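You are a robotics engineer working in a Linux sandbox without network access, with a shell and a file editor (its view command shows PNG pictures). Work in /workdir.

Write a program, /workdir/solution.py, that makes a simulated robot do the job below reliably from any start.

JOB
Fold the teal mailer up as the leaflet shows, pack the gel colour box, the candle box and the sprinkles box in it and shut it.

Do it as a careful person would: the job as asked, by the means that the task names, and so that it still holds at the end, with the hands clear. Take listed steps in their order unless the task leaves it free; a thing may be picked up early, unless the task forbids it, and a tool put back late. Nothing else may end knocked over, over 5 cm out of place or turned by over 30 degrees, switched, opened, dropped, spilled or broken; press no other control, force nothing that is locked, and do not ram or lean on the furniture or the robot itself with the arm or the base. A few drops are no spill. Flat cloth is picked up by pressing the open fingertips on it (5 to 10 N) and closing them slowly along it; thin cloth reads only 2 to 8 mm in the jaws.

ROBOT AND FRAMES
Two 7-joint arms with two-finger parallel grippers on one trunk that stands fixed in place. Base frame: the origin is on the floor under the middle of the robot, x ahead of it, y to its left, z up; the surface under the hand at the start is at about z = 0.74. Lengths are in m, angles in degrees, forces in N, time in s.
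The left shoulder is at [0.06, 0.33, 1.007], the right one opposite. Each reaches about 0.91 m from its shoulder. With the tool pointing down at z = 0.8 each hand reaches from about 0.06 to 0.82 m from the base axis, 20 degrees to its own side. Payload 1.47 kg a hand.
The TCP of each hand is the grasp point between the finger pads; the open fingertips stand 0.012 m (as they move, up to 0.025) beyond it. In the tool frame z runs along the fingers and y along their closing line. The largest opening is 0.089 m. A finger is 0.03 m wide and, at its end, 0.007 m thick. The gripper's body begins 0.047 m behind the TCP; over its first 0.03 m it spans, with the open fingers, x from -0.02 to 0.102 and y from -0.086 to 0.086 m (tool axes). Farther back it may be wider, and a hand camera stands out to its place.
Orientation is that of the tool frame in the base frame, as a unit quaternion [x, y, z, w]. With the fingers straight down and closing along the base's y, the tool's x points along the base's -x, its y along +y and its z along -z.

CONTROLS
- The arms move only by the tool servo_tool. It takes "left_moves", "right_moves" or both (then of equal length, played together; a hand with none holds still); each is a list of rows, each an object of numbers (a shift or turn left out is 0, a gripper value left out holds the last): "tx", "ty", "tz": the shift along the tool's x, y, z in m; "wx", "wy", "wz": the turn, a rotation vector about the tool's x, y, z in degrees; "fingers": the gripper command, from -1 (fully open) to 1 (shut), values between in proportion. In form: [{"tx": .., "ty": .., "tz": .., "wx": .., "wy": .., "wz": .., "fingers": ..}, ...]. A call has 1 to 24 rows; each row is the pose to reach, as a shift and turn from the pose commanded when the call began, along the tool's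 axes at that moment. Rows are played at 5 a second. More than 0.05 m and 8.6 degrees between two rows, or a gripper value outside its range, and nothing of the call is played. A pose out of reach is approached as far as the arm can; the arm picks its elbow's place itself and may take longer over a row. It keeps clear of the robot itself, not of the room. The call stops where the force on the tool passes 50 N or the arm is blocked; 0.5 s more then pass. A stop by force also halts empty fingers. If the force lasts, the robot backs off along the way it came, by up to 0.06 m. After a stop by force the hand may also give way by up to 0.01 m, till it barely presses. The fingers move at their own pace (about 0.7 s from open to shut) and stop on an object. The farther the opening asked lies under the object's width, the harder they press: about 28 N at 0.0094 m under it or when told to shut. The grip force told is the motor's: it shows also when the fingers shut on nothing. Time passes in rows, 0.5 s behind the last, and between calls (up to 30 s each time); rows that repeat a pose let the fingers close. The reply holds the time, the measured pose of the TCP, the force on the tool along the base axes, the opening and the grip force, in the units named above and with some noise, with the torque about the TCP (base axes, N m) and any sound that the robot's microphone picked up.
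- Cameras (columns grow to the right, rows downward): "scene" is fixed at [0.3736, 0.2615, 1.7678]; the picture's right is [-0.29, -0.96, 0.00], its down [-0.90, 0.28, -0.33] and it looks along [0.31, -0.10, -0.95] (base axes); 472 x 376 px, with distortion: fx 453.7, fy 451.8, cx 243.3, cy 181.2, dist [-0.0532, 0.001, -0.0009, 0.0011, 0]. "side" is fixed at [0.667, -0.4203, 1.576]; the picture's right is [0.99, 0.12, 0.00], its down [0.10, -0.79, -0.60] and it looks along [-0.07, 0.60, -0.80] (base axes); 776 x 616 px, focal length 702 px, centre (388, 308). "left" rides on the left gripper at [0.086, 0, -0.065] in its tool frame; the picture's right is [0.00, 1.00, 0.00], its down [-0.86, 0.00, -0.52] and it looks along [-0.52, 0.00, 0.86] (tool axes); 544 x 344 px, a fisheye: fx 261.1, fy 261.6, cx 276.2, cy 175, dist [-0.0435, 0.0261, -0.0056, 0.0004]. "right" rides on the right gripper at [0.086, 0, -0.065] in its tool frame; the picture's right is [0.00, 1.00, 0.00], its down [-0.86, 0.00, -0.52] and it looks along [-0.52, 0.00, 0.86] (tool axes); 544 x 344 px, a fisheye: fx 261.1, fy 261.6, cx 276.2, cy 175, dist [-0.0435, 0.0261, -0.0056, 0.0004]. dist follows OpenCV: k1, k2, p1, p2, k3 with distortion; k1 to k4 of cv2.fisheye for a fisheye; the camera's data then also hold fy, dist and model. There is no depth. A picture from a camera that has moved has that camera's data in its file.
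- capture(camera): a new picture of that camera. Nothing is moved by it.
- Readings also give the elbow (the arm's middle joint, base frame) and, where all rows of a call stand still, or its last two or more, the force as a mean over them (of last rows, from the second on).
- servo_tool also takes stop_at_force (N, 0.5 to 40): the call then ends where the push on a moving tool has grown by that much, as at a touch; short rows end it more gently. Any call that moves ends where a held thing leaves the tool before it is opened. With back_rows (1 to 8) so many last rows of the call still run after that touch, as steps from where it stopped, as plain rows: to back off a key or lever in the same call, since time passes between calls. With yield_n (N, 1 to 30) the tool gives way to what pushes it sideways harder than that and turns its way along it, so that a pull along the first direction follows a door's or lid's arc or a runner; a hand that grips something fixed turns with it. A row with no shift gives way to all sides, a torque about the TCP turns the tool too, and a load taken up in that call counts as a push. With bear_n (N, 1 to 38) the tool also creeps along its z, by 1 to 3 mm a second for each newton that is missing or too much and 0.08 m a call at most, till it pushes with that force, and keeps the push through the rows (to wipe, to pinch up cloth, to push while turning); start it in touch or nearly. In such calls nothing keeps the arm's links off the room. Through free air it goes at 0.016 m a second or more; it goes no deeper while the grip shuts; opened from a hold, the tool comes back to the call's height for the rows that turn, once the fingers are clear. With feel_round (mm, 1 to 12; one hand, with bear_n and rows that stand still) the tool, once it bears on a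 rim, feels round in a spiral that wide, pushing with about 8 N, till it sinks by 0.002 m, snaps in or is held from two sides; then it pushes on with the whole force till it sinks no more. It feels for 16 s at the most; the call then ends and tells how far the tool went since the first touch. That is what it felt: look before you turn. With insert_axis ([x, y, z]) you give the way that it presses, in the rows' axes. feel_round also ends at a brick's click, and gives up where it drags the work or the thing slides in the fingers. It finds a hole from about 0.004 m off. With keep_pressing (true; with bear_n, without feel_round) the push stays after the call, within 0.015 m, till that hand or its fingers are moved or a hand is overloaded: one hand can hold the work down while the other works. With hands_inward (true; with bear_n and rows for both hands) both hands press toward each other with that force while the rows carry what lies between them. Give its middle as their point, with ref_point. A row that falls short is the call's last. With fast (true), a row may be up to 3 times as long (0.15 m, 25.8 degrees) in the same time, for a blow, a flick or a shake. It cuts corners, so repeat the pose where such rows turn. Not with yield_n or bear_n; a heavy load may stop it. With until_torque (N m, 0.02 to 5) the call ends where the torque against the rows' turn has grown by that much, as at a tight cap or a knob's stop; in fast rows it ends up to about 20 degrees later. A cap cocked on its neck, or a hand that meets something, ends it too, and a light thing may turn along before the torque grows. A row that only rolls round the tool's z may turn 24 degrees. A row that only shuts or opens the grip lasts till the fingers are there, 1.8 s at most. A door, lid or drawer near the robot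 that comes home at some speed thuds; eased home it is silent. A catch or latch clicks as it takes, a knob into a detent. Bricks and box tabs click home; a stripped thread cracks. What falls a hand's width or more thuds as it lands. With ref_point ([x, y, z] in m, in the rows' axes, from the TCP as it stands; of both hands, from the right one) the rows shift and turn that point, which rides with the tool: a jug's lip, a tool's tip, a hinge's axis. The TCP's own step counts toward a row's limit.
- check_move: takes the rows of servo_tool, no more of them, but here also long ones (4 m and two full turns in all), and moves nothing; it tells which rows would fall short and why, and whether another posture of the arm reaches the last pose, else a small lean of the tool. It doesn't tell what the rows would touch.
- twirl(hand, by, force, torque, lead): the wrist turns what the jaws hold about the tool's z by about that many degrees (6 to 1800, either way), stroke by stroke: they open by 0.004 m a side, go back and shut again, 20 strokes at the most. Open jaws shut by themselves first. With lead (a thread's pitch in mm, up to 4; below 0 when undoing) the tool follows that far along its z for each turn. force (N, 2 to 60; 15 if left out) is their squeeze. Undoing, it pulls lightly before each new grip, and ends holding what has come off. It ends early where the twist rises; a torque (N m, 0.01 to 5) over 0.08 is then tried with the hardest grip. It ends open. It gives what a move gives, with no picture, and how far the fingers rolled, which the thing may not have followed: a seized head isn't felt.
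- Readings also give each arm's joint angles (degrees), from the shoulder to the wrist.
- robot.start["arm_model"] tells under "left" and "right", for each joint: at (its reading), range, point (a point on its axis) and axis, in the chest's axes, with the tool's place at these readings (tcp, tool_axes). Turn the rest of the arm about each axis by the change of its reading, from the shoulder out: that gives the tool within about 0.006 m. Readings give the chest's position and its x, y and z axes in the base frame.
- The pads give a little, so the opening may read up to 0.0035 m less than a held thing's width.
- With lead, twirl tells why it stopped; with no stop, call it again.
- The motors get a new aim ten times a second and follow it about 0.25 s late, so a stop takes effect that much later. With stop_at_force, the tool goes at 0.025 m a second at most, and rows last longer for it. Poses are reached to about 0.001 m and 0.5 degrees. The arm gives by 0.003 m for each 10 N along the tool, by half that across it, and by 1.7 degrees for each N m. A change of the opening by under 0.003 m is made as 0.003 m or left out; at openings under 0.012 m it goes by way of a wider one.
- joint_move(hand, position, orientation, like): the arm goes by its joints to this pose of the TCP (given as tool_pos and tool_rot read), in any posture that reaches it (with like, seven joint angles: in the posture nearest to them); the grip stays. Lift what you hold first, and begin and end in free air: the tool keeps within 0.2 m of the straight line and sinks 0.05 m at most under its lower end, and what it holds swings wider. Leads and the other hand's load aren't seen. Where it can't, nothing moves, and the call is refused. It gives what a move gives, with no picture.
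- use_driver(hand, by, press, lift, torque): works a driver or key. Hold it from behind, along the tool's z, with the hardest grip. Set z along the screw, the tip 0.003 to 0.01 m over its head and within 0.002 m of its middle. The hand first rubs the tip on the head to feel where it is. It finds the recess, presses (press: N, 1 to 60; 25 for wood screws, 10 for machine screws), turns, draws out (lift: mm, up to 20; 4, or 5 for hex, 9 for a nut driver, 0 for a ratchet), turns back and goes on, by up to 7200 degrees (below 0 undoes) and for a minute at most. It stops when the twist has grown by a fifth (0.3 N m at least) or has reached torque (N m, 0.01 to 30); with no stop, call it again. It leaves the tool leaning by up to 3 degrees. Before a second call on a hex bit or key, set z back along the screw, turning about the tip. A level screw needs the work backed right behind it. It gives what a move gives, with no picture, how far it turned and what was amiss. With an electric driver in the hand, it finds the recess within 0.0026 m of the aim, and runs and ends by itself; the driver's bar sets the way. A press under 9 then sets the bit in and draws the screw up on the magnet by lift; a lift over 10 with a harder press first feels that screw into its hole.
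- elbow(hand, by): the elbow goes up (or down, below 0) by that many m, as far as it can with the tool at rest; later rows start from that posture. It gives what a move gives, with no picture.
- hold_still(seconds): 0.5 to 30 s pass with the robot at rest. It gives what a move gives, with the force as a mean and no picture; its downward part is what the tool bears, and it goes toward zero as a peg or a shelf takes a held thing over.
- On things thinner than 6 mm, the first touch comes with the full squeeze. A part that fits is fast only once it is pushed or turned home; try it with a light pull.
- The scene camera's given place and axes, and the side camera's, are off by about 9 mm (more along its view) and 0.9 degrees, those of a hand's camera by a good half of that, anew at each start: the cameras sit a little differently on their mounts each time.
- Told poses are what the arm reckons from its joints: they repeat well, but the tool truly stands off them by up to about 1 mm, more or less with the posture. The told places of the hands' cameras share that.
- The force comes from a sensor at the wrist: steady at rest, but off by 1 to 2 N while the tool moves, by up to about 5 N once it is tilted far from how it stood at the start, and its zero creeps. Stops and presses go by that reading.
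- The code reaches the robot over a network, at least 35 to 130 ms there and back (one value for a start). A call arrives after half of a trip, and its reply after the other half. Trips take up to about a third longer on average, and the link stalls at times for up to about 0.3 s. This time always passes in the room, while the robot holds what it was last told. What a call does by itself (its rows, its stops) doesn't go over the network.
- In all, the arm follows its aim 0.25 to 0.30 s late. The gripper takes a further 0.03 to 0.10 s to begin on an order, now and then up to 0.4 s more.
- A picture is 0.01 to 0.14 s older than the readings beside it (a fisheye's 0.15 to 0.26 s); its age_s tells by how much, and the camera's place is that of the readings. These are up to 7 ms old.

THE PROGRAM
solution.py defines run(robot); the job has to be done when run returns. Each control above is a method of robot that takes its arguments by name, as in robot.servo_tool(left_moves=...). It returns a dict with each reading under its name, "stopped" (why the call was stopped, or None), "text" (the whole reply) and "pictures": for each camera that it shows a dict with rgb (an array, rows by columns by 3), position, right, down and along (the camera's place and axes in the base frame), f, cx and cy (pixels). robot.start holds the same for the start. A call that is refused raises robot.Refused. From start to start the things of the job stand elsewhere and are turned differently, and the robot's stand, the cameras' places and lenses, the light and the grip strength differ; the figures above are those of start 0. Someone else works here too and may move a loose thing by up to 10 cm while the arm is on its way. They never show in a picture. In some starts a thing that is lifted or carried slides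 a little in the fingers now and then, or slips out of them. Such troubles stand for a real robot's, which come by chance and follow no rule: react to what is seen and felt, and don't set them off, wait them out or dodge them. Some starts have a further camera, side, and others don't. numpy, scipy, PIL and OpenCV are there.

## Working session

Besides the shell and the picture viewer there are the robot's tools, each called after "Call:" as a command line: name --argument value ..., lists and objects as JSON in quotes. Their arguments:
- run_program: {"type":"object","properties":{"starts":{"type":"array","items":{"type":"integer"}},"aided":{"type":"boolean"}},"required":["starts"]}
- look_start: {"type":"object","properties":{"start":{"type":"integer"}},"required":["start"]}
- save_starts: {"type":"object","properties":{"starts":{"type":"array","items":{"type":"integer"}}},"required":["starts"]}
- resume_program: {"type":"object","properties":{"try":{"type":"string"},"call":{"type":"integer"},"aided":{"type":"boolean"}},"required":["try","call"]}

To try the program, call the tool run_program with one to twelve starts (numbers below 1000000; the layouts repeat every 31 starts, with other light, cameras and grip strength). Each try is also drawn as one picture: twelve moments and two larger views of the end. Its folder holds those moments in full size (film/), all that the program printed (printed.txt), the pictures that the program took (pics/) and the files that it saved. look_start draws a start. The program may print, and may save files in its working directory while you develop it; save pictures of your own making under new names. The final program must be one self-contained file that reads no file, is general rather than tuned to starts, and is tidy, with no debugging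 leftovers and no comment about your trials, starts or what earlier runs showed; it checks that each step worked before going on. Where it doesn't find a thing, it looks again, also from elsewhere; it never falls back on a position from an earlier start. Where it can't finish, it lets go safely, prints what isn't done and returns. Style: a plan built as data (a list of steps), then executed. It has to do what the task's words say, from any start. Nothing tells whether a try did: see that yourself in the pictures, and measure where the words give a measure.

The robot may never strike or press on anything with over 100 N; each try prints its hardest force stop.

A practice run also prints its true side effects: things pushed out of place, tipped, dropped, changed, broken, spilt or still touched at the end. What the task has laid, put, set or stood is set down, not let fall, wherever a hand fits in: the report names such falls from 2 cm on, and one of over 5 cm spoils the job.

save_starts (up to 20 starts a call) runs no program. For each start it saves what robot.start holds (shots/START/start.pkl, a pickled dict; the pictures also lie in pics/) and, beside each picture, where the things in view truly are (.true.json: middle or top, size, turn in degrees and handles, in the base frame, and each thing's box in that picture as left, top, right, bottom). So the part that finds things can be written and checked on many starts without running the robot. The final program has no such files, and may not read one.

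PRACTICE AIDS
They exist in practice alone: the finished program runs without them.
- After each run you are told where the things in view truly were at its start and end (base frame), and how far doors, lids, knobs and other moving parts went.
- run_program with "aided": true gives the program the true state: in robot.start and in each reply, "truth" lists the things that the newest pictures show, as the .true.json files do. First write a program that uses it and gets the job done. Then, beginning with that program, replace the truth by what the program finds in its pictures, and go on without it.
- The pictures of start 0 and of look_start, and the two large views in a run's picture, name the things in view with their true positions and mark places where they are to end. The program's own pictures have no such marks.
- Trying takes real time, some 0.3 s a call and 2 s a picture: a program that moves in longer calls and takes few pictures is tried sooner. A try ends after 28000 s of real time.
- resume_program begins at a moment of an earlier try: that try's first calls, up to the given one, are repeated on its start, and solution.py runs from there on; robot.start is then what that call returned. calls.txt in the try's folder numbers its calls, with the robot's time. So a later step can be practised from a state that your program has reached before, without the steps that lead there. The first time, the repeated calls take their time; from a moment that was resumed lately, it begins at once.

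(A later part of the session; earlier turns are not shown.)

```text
truly, parts that move: teal mailer front wall turns from 90 (shut) to 0 (open) degrees: 0 at the start, 0 to 133.8 on the way, 89.2 at the end; teal mailer right front ear turns from 90 (shut) to 0 (open) degrees: -0 at the start, -0 to 158.6 on the way, 89.6 at the end; teal mailer left front ear turns from 90 (shut) to 0 (open) degrees: -0 at the start, -0 to 156.3 on the way, 89.6 at the end; teal mailer right outer wall turns from 90 (shut) to 0 (open) degrees: 0 at the start, -0.5 to 90.4 on the way, 89.8 at the end; teal mailer left outer wall turns from 90 (shut) to 0 (open) degrees: 0 at the start, 0 to 90.4 on the way, 89.7 at the end; teal mailer right wall top turns from 90 (shut) to 0 (open) degrees: 0 at the start, -0.1 to 80.7 on the way, 76.2 at the end; teal mailer right inner wall turns from 90 (shut) to 0 (open) degrees: 0 at the start, 0 to 125.7 on the way, 103 at the end; teal mailer left wall top turns from 90 (shut) to 0 (open) degrees: 0 at the start, 0 to 80.6 on the way, 79 at the end

start 50: the program ran to its end; ended at 649 s after 405 calls; force stops 0; side effects: none; picture: runs/048_start50/film.png
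truly, at the start (base frame, m): teal mailer middle [0.575, 0.068, 0.741], turned 22.0 degrees; gel colour box middle [0.417, -0.253, 0.757], turned 79.0 degrees; teal mailer inside top [0.573, 0.072, 0.743], turned 22.0 degrees; candle box middle [0.597, -0.293, 0.757], turned 80.0 degrees; sprinkles box middle [0.507, -0.273, 0.758], turned 73.0 degrees; teal mailer left outer wall middle [0.442, 0.016, 0.741], turned to 0.0 degrees (shut 90.0, open 0.0); teal mailer left back ear middle [0.412, 0.111, 0.741], turned to 0.0 degrees (shut 90.0, open 0.0); teal mailer left wall top middle [0.407, 0.002, 0.741], turned to 0.0 degrees (shut 90.0, open 0.0); teal mailer left inner wall middle [0.373, -0.012, 0.741], turned to 0.0 degrees (shut 90.0, open 0.0); teal mailer back wall middle [0.537, 0.162, 0.741], turned to -0.0 degrees (shut 90.0, open 0.0); teal mailer left front ear middle [0.486, -0.074, 0.741], turned to -0.0 degrees (shut 90.0, open 0.0); teal mailer left lid wing middle [0.387, 0.209, 0.741], turned to 0.0 degrees (shut 90.0, open 0.0); teal mailer front wall middle [0.611, -0.025, 0.741], turned to 0.0 degrees (shut 90.0, open 0.0); teal mailer lid middle [0.501, 0.253, 0.741], turned to 0.0 degrees (shut 90.0, open 0.0); black slate board middle [0.507, -0.273, 0.744], turned 77.0 degrees; teal mailer right back ear middle [0.663, 0.21, 0.741], turned to 0.0 degrees (shut 90.0, open 0.0)
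truly, at the end (base frame, m): teal mailer middle [0.484, 0.131, 0.741], turned -89.0 degrees; gel colour box middle [0.486, 0.194, 0.752], turned -179.0 degrees; teal mailer inside top [0.488, 0.131, 0.743], turned -89.0 degrees; candle box middle [0.486, 0.068, 0.752], turned -178.0 degrees; sprinkles box middle [0.479, 0.13, 0.753], turned -179.0 degrees; teal mailer left wall top middle [0.483, 0.236, 0.81], turned to 78.3 degrees (shut 90.0, open 0.0); teal mailer left outer wall middle [0.483, 0.24, 0.776], turned to 89.7 degrees (shut 90.0, open 0.0); teal mailer left inner wall middle [0.483, 0.233, 0.777], turned to 101.0 degrees (shut 90.0, open 0.0); teal mailer left lid wing middle [0.483, 0.228, 0.782], turned to 89.2 degrees (shut 90.0, open 0.0); teal mailer left back ear middle [0.519, 0.237, 0.774], turned to 89.6 degrees (shut 90.0, open 0.0); teal mailer left front ear middle [0.446, 0.236, 0.775], turned to 89.6 degrees (shut 90.0, open 0.0); teal mailer lid middle [0.484, 0.131, 0.807], turned to 90.8 degrees (shut 90.0, open 0.0); teal mailer back wall middle [0.55, 0.132, 0.776], turned to 91.1 degrees (shut 90.0, open 0.0); teal mailer tuck flap middle [0.42, 0.13, 0.774], turned to 88.8 degrees (shut 90.0, open 0.0); teal mailer front wall middle [0.417, 0.13, 0.775], turned to 89.2 degrees (shut 90.0, open 0.0); teal mailer right wall top middle [0.485, 0.026, 0.81], turned to 76.2 degrees (shut 90.0, open 0.0)
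truly, parts that move: teal mailer left outer wall turns from 90 (shut) to 0 (open) degrees: 0 at the start, 0 to 90.4 on the way, 89.7 at the end; teal mailer left back ear turns from 90 (shut) to 0 (open) degrees: 0 at the start, 0 to 156.2 on the way, 89.6 at the end; teal mailer left wall top turns from 90 (shut) to 0 (open) degrees: 0 at the start, -2.9 to 80.4 on the way, 78.3 at the end; teal mailer left inner wall turns from 90 (shut) to 0 (open) degrees: 0 at the start, 0 to 128.7 on the way, 101 at the end; teal mailer back wall turns from 90 (shut) to 0 (open) degrees: -0 at the start, -1.5 to 126.8 on the way, 91.1 at the end; teal mailer left front ear turns from 90 (shut) to 0 (open) degrees: -0 at the start, -1 to 155.5 on the way, 89.6 at the end; teal mailer left lid wing turns from 90 (shut) to 0 (open) degrees: 0 at the start, 0 to 148.3 on the way, 89.2 at the end; teal mailer front wall turns from 90 (shut) to 0 (open) degrees: 0 at the start, 0 to 134.7 on the way, 89.2 at the end

start 39: the program ran to its end; ended at 879 s after 549 calls; force stops 1, the hardest at 50 N; side effects: none; picture: runs/048_start39/film.png
truly, at the start (base frame, m): teal mailer middle [0.562, 0.147, 0.741], turned -19.0 degrees; gel colour box middle [0.422, -0.238, 0.757], turned 86.0 degrees; teal mailer inside top [0.564, 0.151, 0.743], turned -19.0 degrees; candle box middle [0.605, -0.258, 0.757], turned 87.0 degrees; sprinkles box middle [0.513, -0.248, 0.758], turned 80.0 degrees; teal mailer left outer wall middle [0.428, 0.194, 0.741], turned to 0.0 degrees (shut 90.0, open 0.0); teal mailer left back ear middle [0.467, 0.285, 0.741], turned to 0.0 degrees (shut 90.0, open 0.0); teal mailer left wall top middle [0.392, 0.206, 0.741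], turned to 0.0 degrees (shut 90.0, open 0.0); teal mailer back wall middle [0.595, 0.243, 0.741], turned to -0.0 degrees (shut 90.0, open 0.0); teal mailer left inner wall middle [0.358, 0.218, 0.741], turned to 0.0 degrees (shut 90.0, open 0.0); teal mailer left front ear middle [0.403, 0.097, 0.741], turned to -0.0 degrees (shut 90.0, open 0.0); teal mailer front wall middle [0.53, 0.053, 0.741], turned to 0.0 degrees (shut 90.0, open 0.0); teal mailer left lid wing middle [0.512, 0.377, 0.741], turned to 0.0 degrees (shut 90.0, open 0.0); black slate board middle [0.513, -0.248, 0.744], turned 84.0 degrees; teal mailer lid middle [0.627, 0.336, 0.741], turned to 0.0 degrees (shut 90.0, open 0.0); teal mailer right back ear middle [0.722, 0.197, 0.741], turned to 0.0 degrees (shut 90.0, open 0.0)
truly, at the end (base frame, m): teal mailer middle [0.58, 0.139, 0.741], turned -81.0 degrees; gel colour box middle [0.565, 0.199, 0.752], turned -171.0 degrees; teal mailer inside top [0.584, 0.14, 0.743], turned -81.0 degrees; candle box middle [0.592, 0.074, 0.752], turned -170.0 degrees; sprinkles box middle [0.58, 0.136, 0.753], turned -171.0 degrees; teal mailer left wall top middle [0.564, 0.243, 0.81], turned to 78.5 degrees (shut 90.0, open 0.0); teal mailer left lid wing middle [0.561, 0.235, 0.825], turned to 89.3 degrees (shut 90.0, open 0.0); teal mailer left outer wall middle [0.564, 0.246, 0.776], turned to 89.7 degrees (shut 90.0, open 0.0); teal mailer left inner wall middle [0.565, 0.239, 0.777], turned to 100.7 degrees (shut 90.0, open 0.0); teal mailer left front ear middle [0.529, 0.238, 0.774], turned to 89.6 degrees (shut 90.0, open 0.0); teal mailer left back ear middle [0.599, 0.248, 0.774], turned to 89.6 degrees (shut 90.0, open 0.0); teal mailer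 lid middle [0.591, 0.141, 0.846], turned to 55.0 degrees (shut 90.0, open 0.0); teal mailer tuck flap middle [0.513, 0.129, 0.864], turned to 68.5 degrees (shut 90.0, open 0.0); teal mailer front wall middle [0.515, 0.129, 0.775], turned to 91.1 degrees (shut 90.0, open 0.0); teal mailer back wall middle [0.645, 0.149, 0.776], turned to 91.1 degrees (shut 90.0, open 0.0); teal mailer right lid wing middle [0.59, 0.043, 0.825], turned to 91.9 degrees (shut 90.0, open 0.0)
truly, parts that move: teal mailer left outer wall turns from 90 (shut) to 0 (open) degrees: 0 at the start, 0 to 90.4 on the way, 89.7 at the end; teal mailer left back ear turns from 90 (shut) to 0 (open) degrees: 0 at the start, 0 to 158.4 on the way, 89.6 at the end; teal mailer left wall top turns from 90 (shut) to 0 (open) degrees: 0 at the start, -3.1 to 80.5 on the way, 78.5 at the end; teal mailer back wall turns from 90 (shut) to 0 (open) degrees: -0 at the start, -1.6 to 121.9 on the way, 91.1 at the end; teal mailer left inner wall turns from 90 (shut) to 0 (open) degrees: 0 at the start, 0 to 129 on the way, 100.7 at the end; teal mailer left front ear turns from 90 (shut) to 0 (open) degrees: -0 at the start, -1 to 156.5 on the way, 89.6 at the end; teal mailer front wall turns from 90 (shut) to 0 (open) degrees: 0 at the start, 0 to 134.4 on the way, 91.1 at the end; teal mailer left lid wing turns from 90 (shut) to 0 (open) degrees: 0 at the start, -0.1 to 150.8 on the way, 89.3 at the end

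start 43: the program ran to its end; ended at 723 s after 442 calls; force stops 0; side effects: none; picture: runs/048_start43/film.png
truly, at the start (base frame, m): teal mailer middle [0.564, 0.179, 0.741], turned -17.0 degrees; gel colour box middle [0.65, -0.137, 0.757], turned -68.0 degrees; teal mailer inside top [0.565, 0.183, 0.743], turned -17.0 degrees; candle box middle [0.477, -0.201, 0.757], turned -67.0 degrees; sprinkles box middle [0.563, -0.169, 0.758], turned -74.0 degrees; teal mailer left outer wall middle [0.428, 0.22, 0.741], turned to 0.0 degrees (shut 90.0, open 0.0); teal mailer left front ear middle [0.406, 0.122, 0.741], turned to -0.0 degrees (shut 90.0, open 0.0); teal mailer left wall top middle [0.392, 0.23, 0.741], turned to 0.0 degrees (shut 90.0, open 0.0); teal mailer left inner wall middle [0.357, 0.241, 0.741], turned to 0.0 degrees (shut 90.0, open 0.0); teal mailer left back ear middle [0.463, 0.312, 0.741], turned to 0.0 degrees (shut 90.0, open 0.0); teal mailer front wall middle [0.535, 0.083, 0.741], turned to 0.0 degrees (shut 90.0, open 0.0); teal mailer back wall middle [0.593, 0.275, 0.741], turned to -0.0 degrees (shut 90.0, open 0.0); black slate board middle [0.563, -0.169, 0.744], turned -70.0 degrees; teal mailer left lid wing middle [0.504, 0.406, 0.741], turned to 0.0 degrees (shut 90.0, open 0.0); teal mailer lid middle [0.621, 0.37, 0.741], turned to 0.0 degrees (shut 90.0, open 0.0); teal mailer right front ear middle [0.665, 0.045, 0.741], turned to -0.0 degrees (shut 90.0, open 0.0)
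truly, at the end (base frame, m): teal mailer middle [0.483, 0.13, 0.741], turned -88.0 degrees; gel colour box middle [0.478, 0.19, 0.752], turned 2.0 degrees; teal mailer inside top [0.487, 0.131, 0.743], turned -88.0 degrees; sprinkles box middle [0.487, 0.125, 0.753], turned 4.0 degrees; teal mailer left wall top middle [0.479, 0.235, 0.81], turned to 78.7 degrees (shut 90.0, open 0.0); teal mailer left outer wall middle [0.479, 0.239, 0.776], turned to 89.7 degrees (shut 90.0, open 0.0); teal mailer left inner wall middle [0.48, 0.232, 0.777], turned to 100.6 degrees (shut 90.0, open 0.0); teal mailer left lid wing middle [0.48, 0.227, 0.782], turned to 90.2 degrees (shut 90.0, open 0.0); teal mailer left back ear middle [0.515, 0.237, 0.774], turned to 89.6 degrees (shut 90.0, open 0.0); teal mailer left front ear middle [0.443, 0.234, 0.775], turned to 89.6 degrees (shut 90.0, open 0.0); teal mailer lid middle [0.484, 0.13, 0.807], turned to 90.8 degrees (shut 90.0, open 0.0); teal mailer back wall middle [0.549, 0.133, 0.776], turned to 91.1 degrees (shut 90.0, open 0.0); teal mailer tuck flap middle [0.419, 0.128, 0.774], turned to 88.8 degrees (shut 90.0, open 0.0); teal mailer front wall middle [0.416, 0.128, 0.775], turned to 89.2 degrees (shut 90.0, open 0.0); black slate board middle [0.563, -0.169, 0.744], turned -70.0 degrees; teal mailer right wall top middle [0.487, 0.025, 0.81], turned to 77.8 degrees (shut 90.0, open 0.0)
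truly, parts that move: teal mailer left outer wall turns from 90 (shut) to 0 (open) degrees: 0 at the start, 0 to 90.4 on the way, 89.7 at the end; teal mailer left front ear turns from 90 (shut) to 0 (open) degrees: -0 at the start, -0.2 to 156.5 on the way, 89.6 at the end; teal mailer left wall top turns from 90 (shut) to 0 (open) degrees: 0 at the start, -3.7 to 80.6 on the way, 78.7 at the end; teal mailer left inner wall turns from 90 (shut) to 0 (open) degrees: 0 at the start, 0 to 128.3 on the way, 100.6 at the end; teal mailer left back ear turns from 90 (shut) to 0 (open) degrees: 0 at the start, 0 to 157.6 on the way, 89.6 at the end; teal mailer front wall turns from 90 (shut) to 0 (open) degrees: 0 at the start, 0 to 134.2 on the way, 89.2 at the end; teal mailer back wall turns from 90 (shut) to 0 (open) degrees: -0 at the start, -1.7 to 126 on the way, 91.1 at the end; teal mailer left lid wing turns from 90 (shut) to 0 (open) degrees: 0 at the start, 0 to 152.2 on the way, 90.2 at the end

start 48: the program ran to its end; ended at 649 s after 408 calls; force stops 0; side effects: none; picture: runs/048_start48/film.png
truly, at the start (base frame, m): teal mailer middle [0.484, 0.205, 0.741], turned -61.0 degrees; gel colour box middle [0.526, -0.273, 0.757], turned -125.0 degrees; teal mailer inside top [0.487, 0.207, 0.743], turned -61.0 degrees; candle box middle [0.38, -0.161, 0.757], turned -124.0 degrees; sprinkles box middle [0.453, -0.217, 0.758], turned -131.0 degrees; black slate board middle [0.453, -0.217, 0.744], turned -127.0 degrees; teal mailer front wall middle [0.396, 0.156, 0.741], turned to 0.0 degrees (shut 90.0, open 0.0); teal mailer right front ear middle [0.463, 0.039, 0.741], turned to -0.0 degrees (shut 90.0, open 0.0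); teal mailer right outer wall middle [0.553, 0.08, 0.741], turned to 0.0 degrees (shut 90.0, open 0.0); teal mailer left front ear middle [0.331, 0.274, 0.741], turned to -0.0 degrees (shut 90.0, open 0.0); teal mailer back wall middle [0.572, 0.254, 0.741], turned to -0.0 degrees (shut 90.0, open 0.0); teal mailer right wall top middle [0.571, 0.048, 0.741], turned to 0.0 degrees (shut 90.0, open 0.0); teal mailer left outer wall middle [0.414, 0.329, 0.741], turned to 0.0 degrees (shut 90.0, open 0.0); teal mailer right inner wall middle [0.589, 0.015, 0.741], turned to 0.0 degrees (shut 90.0, open 0.0); teal mailer right back ear middle [0.636, 0.135, 0.741], turned to 0.0 degrees (shut 90.0, open 0.0); teal mailer left wall top middle [0.396, 0.362, 0.741], turned to 0.0 degrees (shut 90.0, open 0.0)
truly, at the end (base frame, m): teal mailer middle [0.489, 0.131, 0.741], turned -89.0 degrees; gel colour box middle [0.485, 0.19, 0.752], turned 1.0 degrees; teal mailer inside top [0.493, 0.131, 0.743], turned -89.0 degrees; candle box middle [0.493, 0.067, 0.752], turned 2.0 degrees; sprinkles box middle [0.486, 0.127, 0.753], turned 2.0 degrees; teal mailer left wall top middle [0.486, 0.236, 0.81], turned to 80.5 degrees (shut 90.0, open 0.0); teal mailer left outer wall middle [0.486, 0.239, 0.776], turned to 89.7 degrees (shut 90.0, open 0.0); teal mailer left inner wall middle [0.486, 0.232, 0.777], turned to 98.8 degrees (shut 90.0, open 0.0); teal mailer left lid wing middle [0.486, 0.228, 0.782], turned to 89.2 degrees (shut 90.0, open 0.0); teal mailer left back ear middle [0.522, 0.237, 0.774], turned to 89.6 degrees (shut 90.0, open 0.0); teal mailer left front ear middle [0.449, 0.235, 0.775], turned to 89.6 degrees (shut 90.0, open 0.0); teal mailer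 lid middle [0.489, 0.131, 0.807], turned to 90.8 degrees (shut 90.0, open 0.0); black slate board middle [0.453, -0.217, 0.744], turned -127.0 degrees; teal mailer back wall middle [0.555, 0.132, 0.776], turned to 91.1 degrees (shut 90.0, open 0.0); teal mailer tuck flap middle [0.425, 0.129, 0.775], turned to 88.9 degrees (shut 90.0, open 0.0); teal mailer front wall middle [0.422, 0.129, 0.775], turned to 89.2 degrees (shut 90.0, open 0.0)
truly, parts that move: teal mailer front wall turns from 90 (shut) to 0 (open) degrees: 0 at the start, 0 to 135.3 on the way, 89.2 at the end; teal mailer right front ear turns from 90 (shut) to 0 (open) degrees: -0 at the start, -2.2 to 160.2 on the way, 89.6 at the end; teal mailer right outer wall turns from 90 (shut) to 0 (open) degrees: 0 at the start, -0.3 to 90.5 on the way, 89.7 at the end; teal mailer left front ear turns from 90 (shut) to 0 (open) degrees: -0 at the start, -2.2 to 155 on the way, 89.6 at the end; teal mailer back wall turns from 90 (shut) to 0 (open) degrees: -0 at the start, -1.5 to 126 on the way, 91.1 at the end; teal mailer right wall top turns from 90 (shut) to 0 (open) degrees: 0 at the start, 0 to 80.9 on the way, 76.5 at the end; teal mailer left outer wall turns from 90 (shut) to 0 (open) degrees: 0 at the start, 0 to 90.4 on the way, 89.7 at the end; teal mailer right inner wall turns from 90 (shut) to 0 (open) degrees: 0 at the start, 0 to 130.1 on the way, 102.7 at the end

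start 53: the program ran to its end; ended at 672 s after 410 calls; force stops 0; side effects: none; picture: runs/048_start53/film.png
truly, at the start (base frame, m): teal mailer middle [0.437, 0.149, 0.741], turned -92.0 degrees; gel colour box middle [0.548, -0.22, 0.757], turned -88.0 degrees; teal mailer inside top [0.441, 0.149, 0.743], turned -92.0 degrees; candle box middle [0.364, -0.219, 0.757], turned -87.0 degrees; sprinkles box middle [0.456, -0.219, 0.758], turned -94.0 degrees; black slate board middle [0.456, -0.219, 0.744], turned -90.0 degrees; teal mailer back wall middle [0.538, 0.145, 0.741], turned to -0.0 degrees (shut 90.0, open 0.0); teal mailer front wall middle [0.337, 0.153, 0.741], turned to 0.0 degrees (shut 90.0, open 0.0); teal mailer right outer wall middle [0.432, 0.006, 0.741], turned to 0.0 degrees (shut 90.0, open 0.0); teal mailer right inner wall middle [0.429, -0.068, 0.741], turned to 0.0 degrees (shut 90.0, open 0.0); teal mailer right back ear middle [0.531, 0.01, 0.741], turned to 0.0 degrees (shut 90.0, open 0.0); teal mailer right front ear middle [0.333, 0.018, 0.741], turned to -0.0 degrees (shut 90.0, open 0.0); teal mailer right wall top middle [0.431, -0.031, 0.741], turned to 0.0 degrees (shut 90.0, open 0.0); teal mailer left outer wall middle [0.443, 0.291, 0.741], turned to 0.0 degrees (shut 90.0, open 0.0); teal mailer left back ear middle [0.542, 0.28, 0.741], turned to 0.0 degrees (shut 90.0, open 0.0); teal mailer lid middle [0.637, 0.141, 0.741], turned to 0.0 degrees (shut 90.0, open 0.0)
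truly, at the end (base frame, m): teal mailer middle [0.492, 0.132, 0.741], turned -87.0 degrees; gel colour box middle [0.487, 0.193, 0.752], turned 3.0 degrees; teal mailer inside top [0.496, 0.132, 0.743], turned -87.0 degrees; candle box middle [0.494, 0.071, 0.752], turned 2.0 degrees; sprinkles box middle [0.492, 0.132, 0.753], turned 3.0 degrees; teal mailer left wall top middle [0.486, 0.237, 0.81], turned to 78.5 degrees (shut 90.0, open 0.0); teal mailer left outer wall middle [0.486, 0.241, 0.776], turned to 89.7 degrees (shut 90.0, open 0.0); teal mailer left inner wall middle [0.486, 0.233, 0.777], turned to 100.8 degrees (shut 90.0, open 0.0); teal mailer left lid wing middle [0.486, 0.229, 0.782], turned to 89.2 degrees (shut 90.0, open 0.0); teal mailer left back ear middle [0.521, 0.239, 0.774], turned to 89.6 degrees (shut 90.0, open 0.0); teal mailer left front ear middle [0.449, 0.235, 0.775], turned to 89.6 degrees (shut 90.0, open 0.0); teal mailer lid middle [0.492, 0.132, 0.807], turned to 90.8 degrees (shut 90.0, open 0.0); black slate board middle [0.456, -0.219, 0.744], turned -90.0 degrees; teal mailer back wall middle [0.557, 0.136, 0.776], turned to 91.1 degrees (shut 90.0, open 0.0); teal mailer tuck flap middle [0.428, 0.129, 0.774], turned to 88.8 degrees (shut 90.0, open 0.0); teal mailer front wall middle [0.425, 0.128, 0.775], turned to 89.2 degrees (shut 90.0, open 0.0)
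truly, parts that move: teal mailer back wall turns from 90 (shut) to 0 (open) degrees: -0 at the start, -1.5 to 124.9 on the way, 91.1 at the end; teal mailer front wall turns from 90 (shut) to 0 (open) degrees: 0 at the start, 0 to 135.3 on the way, 89.2 at the end; teal mailer right outer wall turns from 90 (shut) to 0 (open) degrees: 0 at the start, -0.3 to 90.4 on the way, 89.7 at the end; teal mailer right inner wall turns from 90 (shut) to 0 (open) degrees: 0 at the start, 0 to 127.9 on the way, 102.5 at the end; teal mailer right back ear turns from 90 (shut) to 0 (open) degrees: 0 at the start, 0 to 159.9 on the way, 89.6 at the end; teal mailer right front ear turns from 90 (shut) to 0 (open) degrees: -0 at the start, -1.9 to 157 on the way, 89.6 at the end; teal mailer right wall top turns from 90 (shut) to 0 (open) degrees: 0 at the start, 0 to 80.9 on the way, 76.7 at the end; teal mailer left outer wall turns from 90 (shut) to 0 (open) degrees: 0 at the start, 0 to 90.4 on the way, 89.7 at the end

start 54: the program ran to its end; ended at 647 s after 407 calls; force stops 0; side effects: none; picture: runs/048_start54/film.png
truly, at the start (base frame, m): teal mailer middle [0.495, 0.11, 0.741], turned -112.0 degrees; gel colour box middle [0.424, -0.288, 0.757], turned 75.0 degrees; teal mailer inside top [0.498, 0.109, 0.743], turned -112.0 degrees; candle box middle [0.601, -0.34, 0.757], turned 76.0 degrees; sprinkles box middle [0.512, -0.314, 0.758], turned 69.0 degrees; teal mailer front wall middle [0.402, 0.149, 0.741], turned to 0.0 degrees (shut 90.0, open 0.0); teal mailer right outer wall middle [0.44, -0.021, 0.741], turned to 0.0 degrees (shut 90.0, open 0.0); teal mailer right front ear middle [0.351, 0.024, 0.741], turned to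 -0.0 degrees (shut 90.0, open 0.0); teal mailer back wall middle [0.588, 0.072, 0.741], turned to -0.0 degrees (shut 90.0, open 0.0); teal mailer right wall top middle [0.426, -0.056, 0.741], turned to 0.0 degrees (shut 90.0, open 0.0); teal mailer left front ear middle [0.455, 0.273, 0.741], turned to -0.0 degrees (shut 90.0, open 0.0); teal mailer left outer wall middle [0.549, 0.242, 0.741], turned to 0.0 degrees (shut 90.0, open 0.0); teal mailer right back ear middle [0.535, -0.052, 0.741], turned to 0.0 degrees (shut 90.0, open 0.0); teal mailer right inner wall middle [0.412, -0.09, 0.741], turned to 0.0 degrees (shut 90.0, open 0.0); teal mailer left wall top middle [0.563, 0.277, 0.741], turned to 0.0 degrees (shut 90.0, open 0.0); teal mailer left back ear middle [0.638, 0.197, 0.741], turned to 0.0 degrees (shut 90.0, open 0.0)
truly, at the end (base frame, m): teal mailer middle [0.489, 0.133, 0.741], turned -88.0 degrees; gel colour box middle [0.486, 0.195, 0.752], turned -179.0 degrees; teal mailer inside top [0.493, 0.133, 0.743], turned -88.0 degrees; candle box middle [0.491, 0.071, 0.752], turned -179.0 degrees; sprinkles box middle [0.487, 0.133, 0.753], turned -179.0 degrees; teal mailer left wall top middle [0.486, 0.238, 0.81], turned to 82.2 degrees (shut 90.0, open 0.0); teal mailer left outer wall middle [0.486, 0.241, 0.776], turned to 89.6 degrees (shut 90.0, open 0.0); teal mailer left inner wall middle [0.486, 0.234, 0.777], turned to 97.1 degrees (shut 90.0, open 0.0); teal mailer left lid wing middle [0.486, 0.23, 0.782], turned to 89.2 degrees (shut 90.0, open 0.0); teal mailer left back ear middle [0.522, 0.239, 0.774], turned to 89.6 degrees (shut 90.0, open 0.0); teal mailer left front ear middle [0.449, 0.237, 0.775], turned to 89.6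 degrees (shut 90.0, open 0.0); teal mailer lid middle [0.489, 0.133, 0.807], turned to 90.7 degrees (shut 90.0, open 0.0); teal mailer back wall middle [0.555, 0.134, 0.776], turned to 91.1 degrees (shut 90.0, open 0.0); teal mailer tuck flap middle [0.425, 0.131, 0.775], turned to 88.9 degrees (shut 90.0, open 0.0); teal mailer front wall middle [0.422, 0.131, 0.775], turned to 89.2 degrees (shut 90.0, open 0.0); teal mailer right wall top middle [0.492, 0.028, 0.81], turned to 77.2 degrees (shut 90.0, open 0.0)
truly, parts that move: teal mailer front wall turns from 90 (shut) to 0 (open) degrees: 0 at the start, 0 to 134.9 on the way, 89.2 at the end; teal mailer right outer wall turns from 90 (shut) to 0 (open) degrees: 0 at the start, -0.3 to 90.4 on the way, 89.7 at the end; teal mailer right front ear turns from 90 (shut) to 0 (open) degrees: -0 at the start, -1.7 to 158.5 on the way, 89.6 at the end; teal mailer back wall turns from 90 (shut) to 0 (open) degrees: -0 at the start, -1.6 to 125.3 on the way, 91.1 at the end; teal mailer right wall top turns from 90 (shut) to 0 (open) degrees: 0 at the start, 0 to 81.3 on the way, 77.2 at the end; teal mailer left front ear turns from 90 (shut) to 0 (open) degrees: -0 at the start, -1.7 to 155.7 on the way, 89.6 at the end; teal mailer left outer wall turns from 90 (shut) to 0 (open) degrees: 0 at the start, 0 to 90.4 on the way, 89.6 at the end; teal mailer right back ear turns from 90 (shut) to 0 (open) degrees: 0 at the start, 0 to 160.1 on the way, 89.6 at the end

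start 36: the program ran to its end; ended at 582 s after 346 calls; force stops 0; side effects: none; picture: runs/048_start36/film.png
truly, at the start (base frame, m): teal mailer middle [0.456, 0.206, 0.741], turned -71.0 degrees; gel colour box middle [0.369, -0.178, 0.757], turned 103.0 degrees; teal mailer inside top [0.459, 0.208, 0.743], turned -71.0 degrees; candle box middle [0.55, -0.145, 0.757], turned 104.0 degrees; sprinkles box middle [0.459, -0.162, 0.758], turned 97.0 degrees; black slate board middle [0.459, -0.162, 0.744], turned 101.0 degrees; teal mailer front wall middle [0.361, 0.173, 0.741], turned to 0.0 degrees (shut 90.0, open 0.0); teal mailer right inner wall middle [0.528, 0.002, 0.741], turned to 0.0 degrees (shut 90.0, open 0.0); teal mailer back wall middle [0.55, 0.24, 0.741], turned to -0.0 degrees (shut 90.0, open 0.0); teal mailer right outer wall middle [0.503, 0.072, 0.741], turned to 0.0 degrees (shut 90.0, open 0.0); teal mailer right front ear middle [0.407, 0.046, 0.741], turned to -0.0 degrees (shut 90.0, open 0.0); teal mailer left outer wall middle [0.408, 0.341, 0.741], turned to 0.0 degrees (shut 90.0, open 0.0); teal mailer left front ear middle [0.317, 0.3, 0.741], turned to -0.0 degrees (shut 90.0, open 0.0); teal mailer right wall top middle [0.515, 0.037, 0.741], turned to 0.0 degrees (shut 90.0, open 0.0); teal mailer right back ear middle [0.594, 0.112, 0.741], turned to 0.0 degrees (shut 90.0, open 0.0); teal mailer left wall top middle [0.396, 0.376, 0.741], turned to 0.0 degrees (shut 90.0, open 0.0)
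truly, at the end (base frame, m): teal mailer middle [0.552, 0.12, 0.741], turned -97.0 degrees; gel colour box middle [0.369, -0.178, 0.757], turned 103.0 degrees; teal mailer inside top [0.556, 0.12, 0.743], turned -97.0 degrees; candle box middle [0.55, -0.145, 0.757], turned 104.0 degrees; sprinkles box middle [0.459, -0.162, 0.758], turned 97.0 degrees; teal mailer right lid wing middle [0.617, -0.012, 0.874], turned to -1.2 degrees (shut 90.0, open 0.0); teal mailer left lid wing middle [0.648, 0.231, 0.874], turned to 0.0 degrees (shut 90.0, open 0.0); black slate board middle [0.459, -0.162, 0.744], turned 101.0 degrees; teal mailer left wall top middle [0.565, 0.225, 0.809], turned to 92.9 degrees (shut 90.0, open 0.0); teal mailer right wall top middle [0.538, 0.016, 0.81], turned to 76.8 degrees (shut 90.0, open 0.0); teal mailer left outer wall middle [0.566, 0.228, 0.776], turned to 89.6 degrees (shut 90.0, open 0.0); teal mailer right outer wall middle [0.538, 0.013, 0.776], turned to 89.7 degrees (shut 90.0, open 0.0); teal mailer left front ear middle [0.529, 0.229, 0.774], turned to 89.6 degrees (shut 90.0, open 0.0); teal mailer right front ear middle [0.502, 0.021, 0.774], turned to 89.6 degrees (shut 90.0, open 0.0); teal mailer right inner wall middle [0.539, 0.02, 0.778], turned to 102.4 degrees (shut 90.0, open 0.0); teal mailer left inner wall middle [0.565, 0.221, 0.776], turned to 86.4 degrees (shut 90.0, open 0.0)
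truly, parts that move: teal mailer front wall turns from 90 (shut) to 0 (open) degrees: 0 at the start, 0 to 134.9 on the way, 89.5 at the end; teal mailer right inner wall turns from 90 (shut) to 0 (open) degrees: 0 at the start, 0 to 128.9 on the way, 102.4 at the end; teal mailer back wall turns from 90 (shut) to 0 (open) degrees: -0 at the start, -1.5 to 126.2 on the way, 89.4 at the end; teal mailer right outer wall turns from 90 (shut) to 0 (open) degrees: 0 at the start, -0.3 to 90.4 on the way, 89.7 at the end; teal mailer right front ear turns from 90 (shut) to 0 (open) degrees: -0 at the start, -1.6 to 158.5 on the way, 89.6 at the end; teal mailer left outer wall turns from 90 (shut) to 0 (open) degrees: 0 at the start, 0 to 90.4 on the way, 89.6 at the end; teal mailer left front ear turns from 90 (shut) to 0 (open) degrees: -0 at the start, -1.6 to 155.7 on the way, 89.6 at the end; teal mailer right wall top turns from 90 (shut) to 0 (open) degrees: 0 at the start, 0 to 81.2 on the way, 76.8 at the end

start 55: the program ran to its end; ended at 682 s after 421 calls; force stops 1, the hardest at 50 N; side effects: none; picture: runs/048_start55/film.png
truly, at the start (base frame, m): teal mailer middle [0.544, 0.224, 0.741], turned -63.0 degrees; gel colour box middle [0.64, -0.171, 0.757], turned -105.0 degrees; teal mailer inside top [0.548, 0.226, 0.743], turned -63.0 degrees; candle box middle [0.464, -0.117, 0.757], turned -104.0 degrees; sprinkles box middle [0.552, -0.144, 0.758], turned -111.0 degrees; black slate board middle [0.552, -0.144, 0.744], turned -107.0 degrees; teal mailer front wall middle [0.454, 0.179, 0.741], turned to 0.0 degrees (shut 90.0, open 0.0); teal mailer left front ear middle [0.395, 0.3, 0.741], turned to -0.0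 degrees (shut 90.0, open 0.0); teal mailer left outer wall middle [0.48, 0.351, 0.741], turned to 0.0 degrees (shut 90.0, open 0.0); teal mailer left wall top middle [0.463, 0.385, 0.741], turned to 0.0 degrees (shut 90.0, open 0.0); teal mailer left inner wall middle [0.447, 0.417, 0.741], turned to 0.0 degrees (shut 90.0, open 0.0); teal mailer back wall middle [0.634, 0.269, 0.741], turned to -0.0 degrees (shut 90.0, open 0.0); teal mailer left back ear middle [0.572, 0.389, 0.741], turned to 0.0 degrees (shut 90.0, open 0.0); teal mailer right front ear middle [0.516, 0.059, 0.741], turned to -0.0 degrees (shut 90.0, open 0.0); teal mailer right outer wall middle [0.608, 0.097, 0.741], turned to 0.0 degrees (shut 90.0, open 0.0); teal mailer right wall top middle [0.625, 0.063, 0.741], turned to 0.0 degrees (shut 90.0, open 0.0)
truly, at the end (base frame, m): teal mailer middle [0.484, 0.133, 0.741], turned -87.0 degrees; gel colour box middle [0.475, 0.193, 0.752], turned 4.0 degrees; teal mailer inside top [0.488, 0.133, 0.743], turned -87.0 degrees; candle box middle [0.484, 0.07, 0.752], turned 0.0 degrees; sprinkles box middle [0.48, 0.129, 0.753], turned 3.0 degrees; teal mailer left wall top middle [0.477, 0.238, 0.81], turned to 79.6 degrees (shut 90.0, open 0.0); teal mailer left outer wall middle [0.477, 0.241, 0.776], turned to 89.7 degrees (shut 90.0, open 0.0); teal mailer left inner wall middle [0.478, 0.234, 0.777], turned to 99.7 degrees (shut 90.0, open 0.0); teal mailer left back ear middle [0.513, 0.24, 0.774], turned to 89.6 degrees (shut 90.0, open 0.0); teal mailer left lid wing middle [0.478, 0.229, 0.782], turned to 91.1 degrees (shut 90.0, open 0.0); teal mailer left front ear middle [0.441, 0.236, 0.775], turned to 89.6 degrees (shut 90.0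, open 0.0); teal mailer lid middle [0.484, 0.133, 0.807], turned to 90.8 degrees (shut 90.0, open 0.0); teal mailer back wall middle [0.549, 0.137, 0.776], turned to 91.1 degrees (shut 90.0, open 0.0); teal mailer tuck flap middle [0.42, 0.129, 0.774], turned to 88.8 degrees (shut 90.0, open 0.0); teal mailer front wall middle [0.417, 0.129, 0.775], turned to 89.2 degrees (shut 90.0, open 0.0); black slate board middle [0.552, -0.144, 0.744], turned -107.0 degrees
truly, parts that move: teal mailer front wall turns from 90 (shut) to 0 (open) degrees: 0 at the start, 0 to 134.8 on the way, 89.2 at the end; teal mailer left front ear turns from 90 (shut) to 0 (open) degrees: -0 at the start, -1.2 to 155.7 on the way, 89.6 at the end; teal mailer left outer wall turns from 90 (shut) to 0 (open) degrees: 0 at the start, 0 to 90.4 on the way, 89.7 at the end; teal mailer left wall top turns from 90 (shut) to 0 (open) degrees: 0 at the start, -0.7 to 81.2 on the way, 79.6 at the end; teal mailer left inner wall turns from 90 (shut) to 0 (open) degrees: 0 at the start, 0 to 129.1 on the way, 99.7 at the end; teal mailer back wall turns from 90 (shut) to 0 (open) degrees: -0 at the start, -1.7 to 126.2 on the way, 91.1 at the end; teal mailer left back ear turns from 90 (shut) to 0 (open) degrees: 0 at the start, 0 to 159 on the way, 89.6 at the end; teal mailer right front ear turns from 90 (shut) to 0 (open) degrees: -0 at the start, -1.2 to 159.3 on the way, 89.6 at the end

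start 51: the program ran to its end; ended at 661 s after 422 calls; force stops 0; side effects: none; picture: runs/048_start51/film.png
truly, at the start (base frame, m): teal mailer middle [0.454, 0.237, 0.741], turned -102.0 degrees; gel colour box middle [0.438, -0.258, 0.757], turned 173.0 degrees; teal mailer inside top [0.458, 0.236, 0.743], turned -102.0 degrees; candle box middle [0.468, -0.077, 0.757], turned 174.0 degrees; sprinkles box middle [0.453, -0.167, 0.758], turned 167.0 degrees; black slate board middle [0.453, -0.167, 0.744], turned 171.0 degrees; teal mailer front wall middle [0.356, 0.259, 0.741], turned to 0.0 degrees (shut 90.0, open 0.0); teal mailer right front ear middle [0.329, 0.126, 0.741], turned to -0.0 degrees (shut 90.0, open 0.0); teal mailer right outer wall middle [0.424, 0.098, 0.741], turned to 0.0 degrees (shut 90.0, open 0.0); teal mailer right inner wall middle [0.408, 0.026, 0.741], turned to 0.0 degrees (shut 90.0, open 0.0); teal mailer back wall middle [0.553, 0.216, 0.741], turned to -0.0 degrees (shut 90.0, open 0.0); teal mailer left front ear middle [0.386, 0.39, 0.741], turned to -0.0 degrees (shut 90.0, open 0.0); teal mailer left outer wall middle [0.484, 0.377, 0.741], turned to 0.0 degrees (shut 90.0, open 0.0); teal mailer right wall top middle [0.416, 0.062, 0.741], turned to 0.0 degrees (shut 90.0, open 0.0); teal mailer right lid wing middle [0.624, 0.075, 0.741], turned to 0.0 degrees (shut 90.0, open 0.0); teal mailer right back ear middle [0.522, 0.084, 0.741], turned to 0.0 degrees (shut 90.0, open 0.0)
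truly, at the end (base frame, m): teal mailer middle [0.487, 0.129, 0.741], turned -89.0 degrees; gel colour box middle [0.485, 0.189, 0.752], turned -178.0 degrees; teal mailer inside top [0.491, 0.129, 0.743], turned -89.0 degrees; candle box middle [0.489, 0.064, 0.752], turned -178.0 degrees; sprinkles box middle [0.485, 0.126, 0.753], turned -179.0 degrees; teal mailer left wall top middle [0.485, 0.234, 0.81], turned to 78.9 degrees (shut 90.0, open 0.0); teal mailer left outer wall middle [0.485, 0.237, 0.776], turned to 89.7 degrees (shut 90.0, open 0.0); teal mailer left inner wall middle [0.485, 0.23, 0.777], turned to 100.3 degrees (shut 90.0, open 0.0); teal mailer left lid wing middle [0.485, 0.225, 0.782], turned to 91.8 degrees (shut 90.0, open 0.0); teal mailer left back ear middle [0.521, 0.234, 0.774], turned to 89.6 degrees (shut 90.0, open 0.0); teal mailer left front ear middle [0.448, 0.233, 0.775], turned to 89.6 degrees (shut 90.0, open 0.0); teal mailer lid middle [0.487, 0.129, 0.807], turned to 90.7 degrees (shut 90.0, open 0.0); black slate board middle [0.453, -0.168, 0.744], turned 171.0 degrees; teal mailer back wall middle [0.552, 0.129, 0.776], turned to 91.1 degrees (shut 90.0, open 0.0); teal mailer tuck flap middle [0.423, 0.128, 0.775], turned to 88.9 degrees (shut 90.0, open 0.0); teal mailer front wall middle [0.42, 0.128, 0.775], turned to 89.2 degrees (shut 90.0, open 0.0)
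truly, parts that move: teal mailer front wall turns from 90 (shut) to 0 (open) degrees: 0 at the start, 0 to 134.7 on the way, 89.2 at the end; teal mailer right front ear turns from 90 (shut) to 0 (open) degrees: -0 at the start, -1.1 to 159.6 on the way, 89.6 at the end; teal mailer right outer wall turns from 90 (shut) to 0 (open) degrees: 0 at the start, -0.4 to 90.4 on the way, 89.7 at the end; teal mailer right inner wall turns from 90 (shut) to 0 (open) degrees: 0 at the start, 0 to 128.5 on the way, 102.5 at the end; teal mailer back wall turns from 90 (shut) to 0 (open) degrees: -0 at the start, -1.6 to 125.4 on the way, 91.1 at the end; teal mailer left front ear turns from 90 (shut) to 0 (open) degrees: -0 at the start, -1.1 to 156.2 on the way, 89.6 at the end; teal mailer left outer wall turns from 90 (shut) to 0 (open) degrees: 0 at the start, 0 to 90.4 on the way, 89.7 at the end; teal mailer right wall top turns from 90 (shut) to 0 (open) degrees: 0 at the start, 0 to 81.1 on the way, 76.7 at the end
```

```bash
cd /workdir/src; ./sm 12
```

```text
/workdir/runs/048_start31/
== 13.3 inspect #416 t670 | 
PRINT The mailer is folded, packed and shut.
== end bw=91 fw=89 lbe=90 lfe=90 liw=99 llw=91 low=90 lwt=80 l=91 rbe=90 rfe=90 riw=103 rlw=94 row=90 rwt=76 tf=89
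/workdir/runs/048_start36/
== 6.2 roll_side -1 #215 t372 | 
PRINT Could not lock the left side wall: the tabs did not click
== 6.2 roll_side -1 #271 t461 | 
PRINT Could not lock the left side wall: the tabs did not click
== 6.2 roll_side -1 #327 t548 | 
PRINT Could not lock the left side wall: the tabs did not click
PRINT Not done: lock the left side wall; set the tray in place; pack the gel colour box; pack the candle box; pack the sprinkles box; fold the flap and the right wing; fold the left wing; shut the lid
== end bw=89 fw=90 lbe=90 lfe=90 liw=86 low=90 lwt=93 l=-12 rbe=90 rfe=90 riw=102 row=90 rwt=77
/workdir/runs/048_start38/
== 13.3 inspect #412 t690 | 
PRINT The mailer is folded, packed and shut.
== end bw=91 fw=89 lbe=90 lfe=90 liw=101 llw=91 low=90 lwt=79 l=91 rbe=90 rfe=90 riw=103 rlw=95 row=90 rwt=76 tf=89
/workdir/runs/048_start39/
== 10.1 put_in sprinkles box 2 #302 t492 | 
PRINT Could not pack the sprinkles box: stopped in row 5 (right hand): the held thing left the tool; the commanded pose is now the measured one
== 13.3 inspect #430 t707 | 
PRINT Could not shut the lid: the fold lid stands at only 53 degrees
== 13.3 inspect #485 t787 | 
PRINT Could not shut the lid: the fold lid stands at only 54 degrees
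== 13.3 inspect #540 t867 | 
PRINT Could not shut the lid: the fold lid stands at only 55 degrees
PRINT stopped by the harness
== end bw=91 fw=91 lbe=90 lfe=90 liw=101 llw=89 low=90 lwt=78 l=55 rbe=90 rfe=90 riw=104 rlw=92 row=90 rwt=76 tf=68
/workdir/runs/048_start40/
== 13.3 inspect #418 t673 | 
PRINT The mailer is folded, packed and shut.
== end bw=91 fw=89 lbe=90 lfe=90 liw=100 llw=89 low=90 lwt=79 l=91 rbe=90 rfe=90 riw=103 rlw=94 row=90 rwt=76 tf=89
/workdir/runs/048_start43/
== 10.1 put_in sprinkles box 2 #305 t496 | 
PRINT Could not pack the sprinkles box: stopped in row 6 (right hand): the held thing left the tool; the commanded pose is now the measured one
== 13.3 inspect #433 t709 | 
PRINT The mailer is folded, packed and shut.
== end bw=91 fw=89 lbe=90 lfe=90 liw=101 llw=90 low=90 lwt=79 l=91 rbe=90 rfe=90 riw=102 rlw=94 row=90 rwt=78 tf=89
/workdir/runs/048_start48/
== 13.3 inspect #399 t637 | 
PRINT The mailer is folded, packed and shut.
== end bw=91 fw=89 lbe=90 lfe=90 liw=99 llw=89 low=90 lwt=80 l=91 rbe=90 rfe=90 riw=103 rlw=94 row=90 rwt=76 tf=89
/workdir/runs/048_start50/
== 13.3 inspect #396 t637 | 
PRINT The mailer is folded, packed and shut.
== end bw=91 fw=89 lbe=90 lfe=90 liw=101 llw=89 low=90 lwt=78 l=91 rbe=90 rfe=90 riw=103 rlw=94 row=90 rwt=76 tf=89
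/workdir/runs/048_start51/
== 13.3 inspect #413 t648 | 
PRINT The mailer is folded, packed and shut.
== end bw=91 fw=89 lbe=90 lfe=90 liw=100 llw=92 low=90 lwt=79 l=91 rbe=90 rfe=90 riw=102 rlw=94 row=90 rwt=77 tf=89
/workdir/runs/048_start53/
== 13.3 inspect #401 t658 | 
PRINT The mailer is folded, packed and shut.
== end bw=91 fw=89 lbe=90 lfe=90 liw=101 llw=89 low=90 lwt=78 l=91 rbe=90 rfe=90 riw=102 rlw=94 row=90 rwt=77 tf=89
/workdir/runs/048_start54/
== 13.3 inspect #398 t634 | 
PRINT The mailer is folded, packed and shut.
== end bw=91 fw=89 lbe=90 lfe=90 liw=97 llw=89 low=90 lwt=82 l=91 rbe=90 rfe=90 riw=102 rlw=93 row=90 rwt=77 tf=89
/workdir/runs/048_start55/
== 13.3 inspect #412 t668 | 
PRINT The mailer is folded, packed and shut.
== end bw=91 fw=89 lbe=90 lfe=90 liw=100 llw=91 low=90 lwt=80 l=91 rbe=90 rfe=90 riw=104 rlw=93 row=90 rwt=75 tf=89
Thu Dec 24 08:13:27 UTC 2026
```

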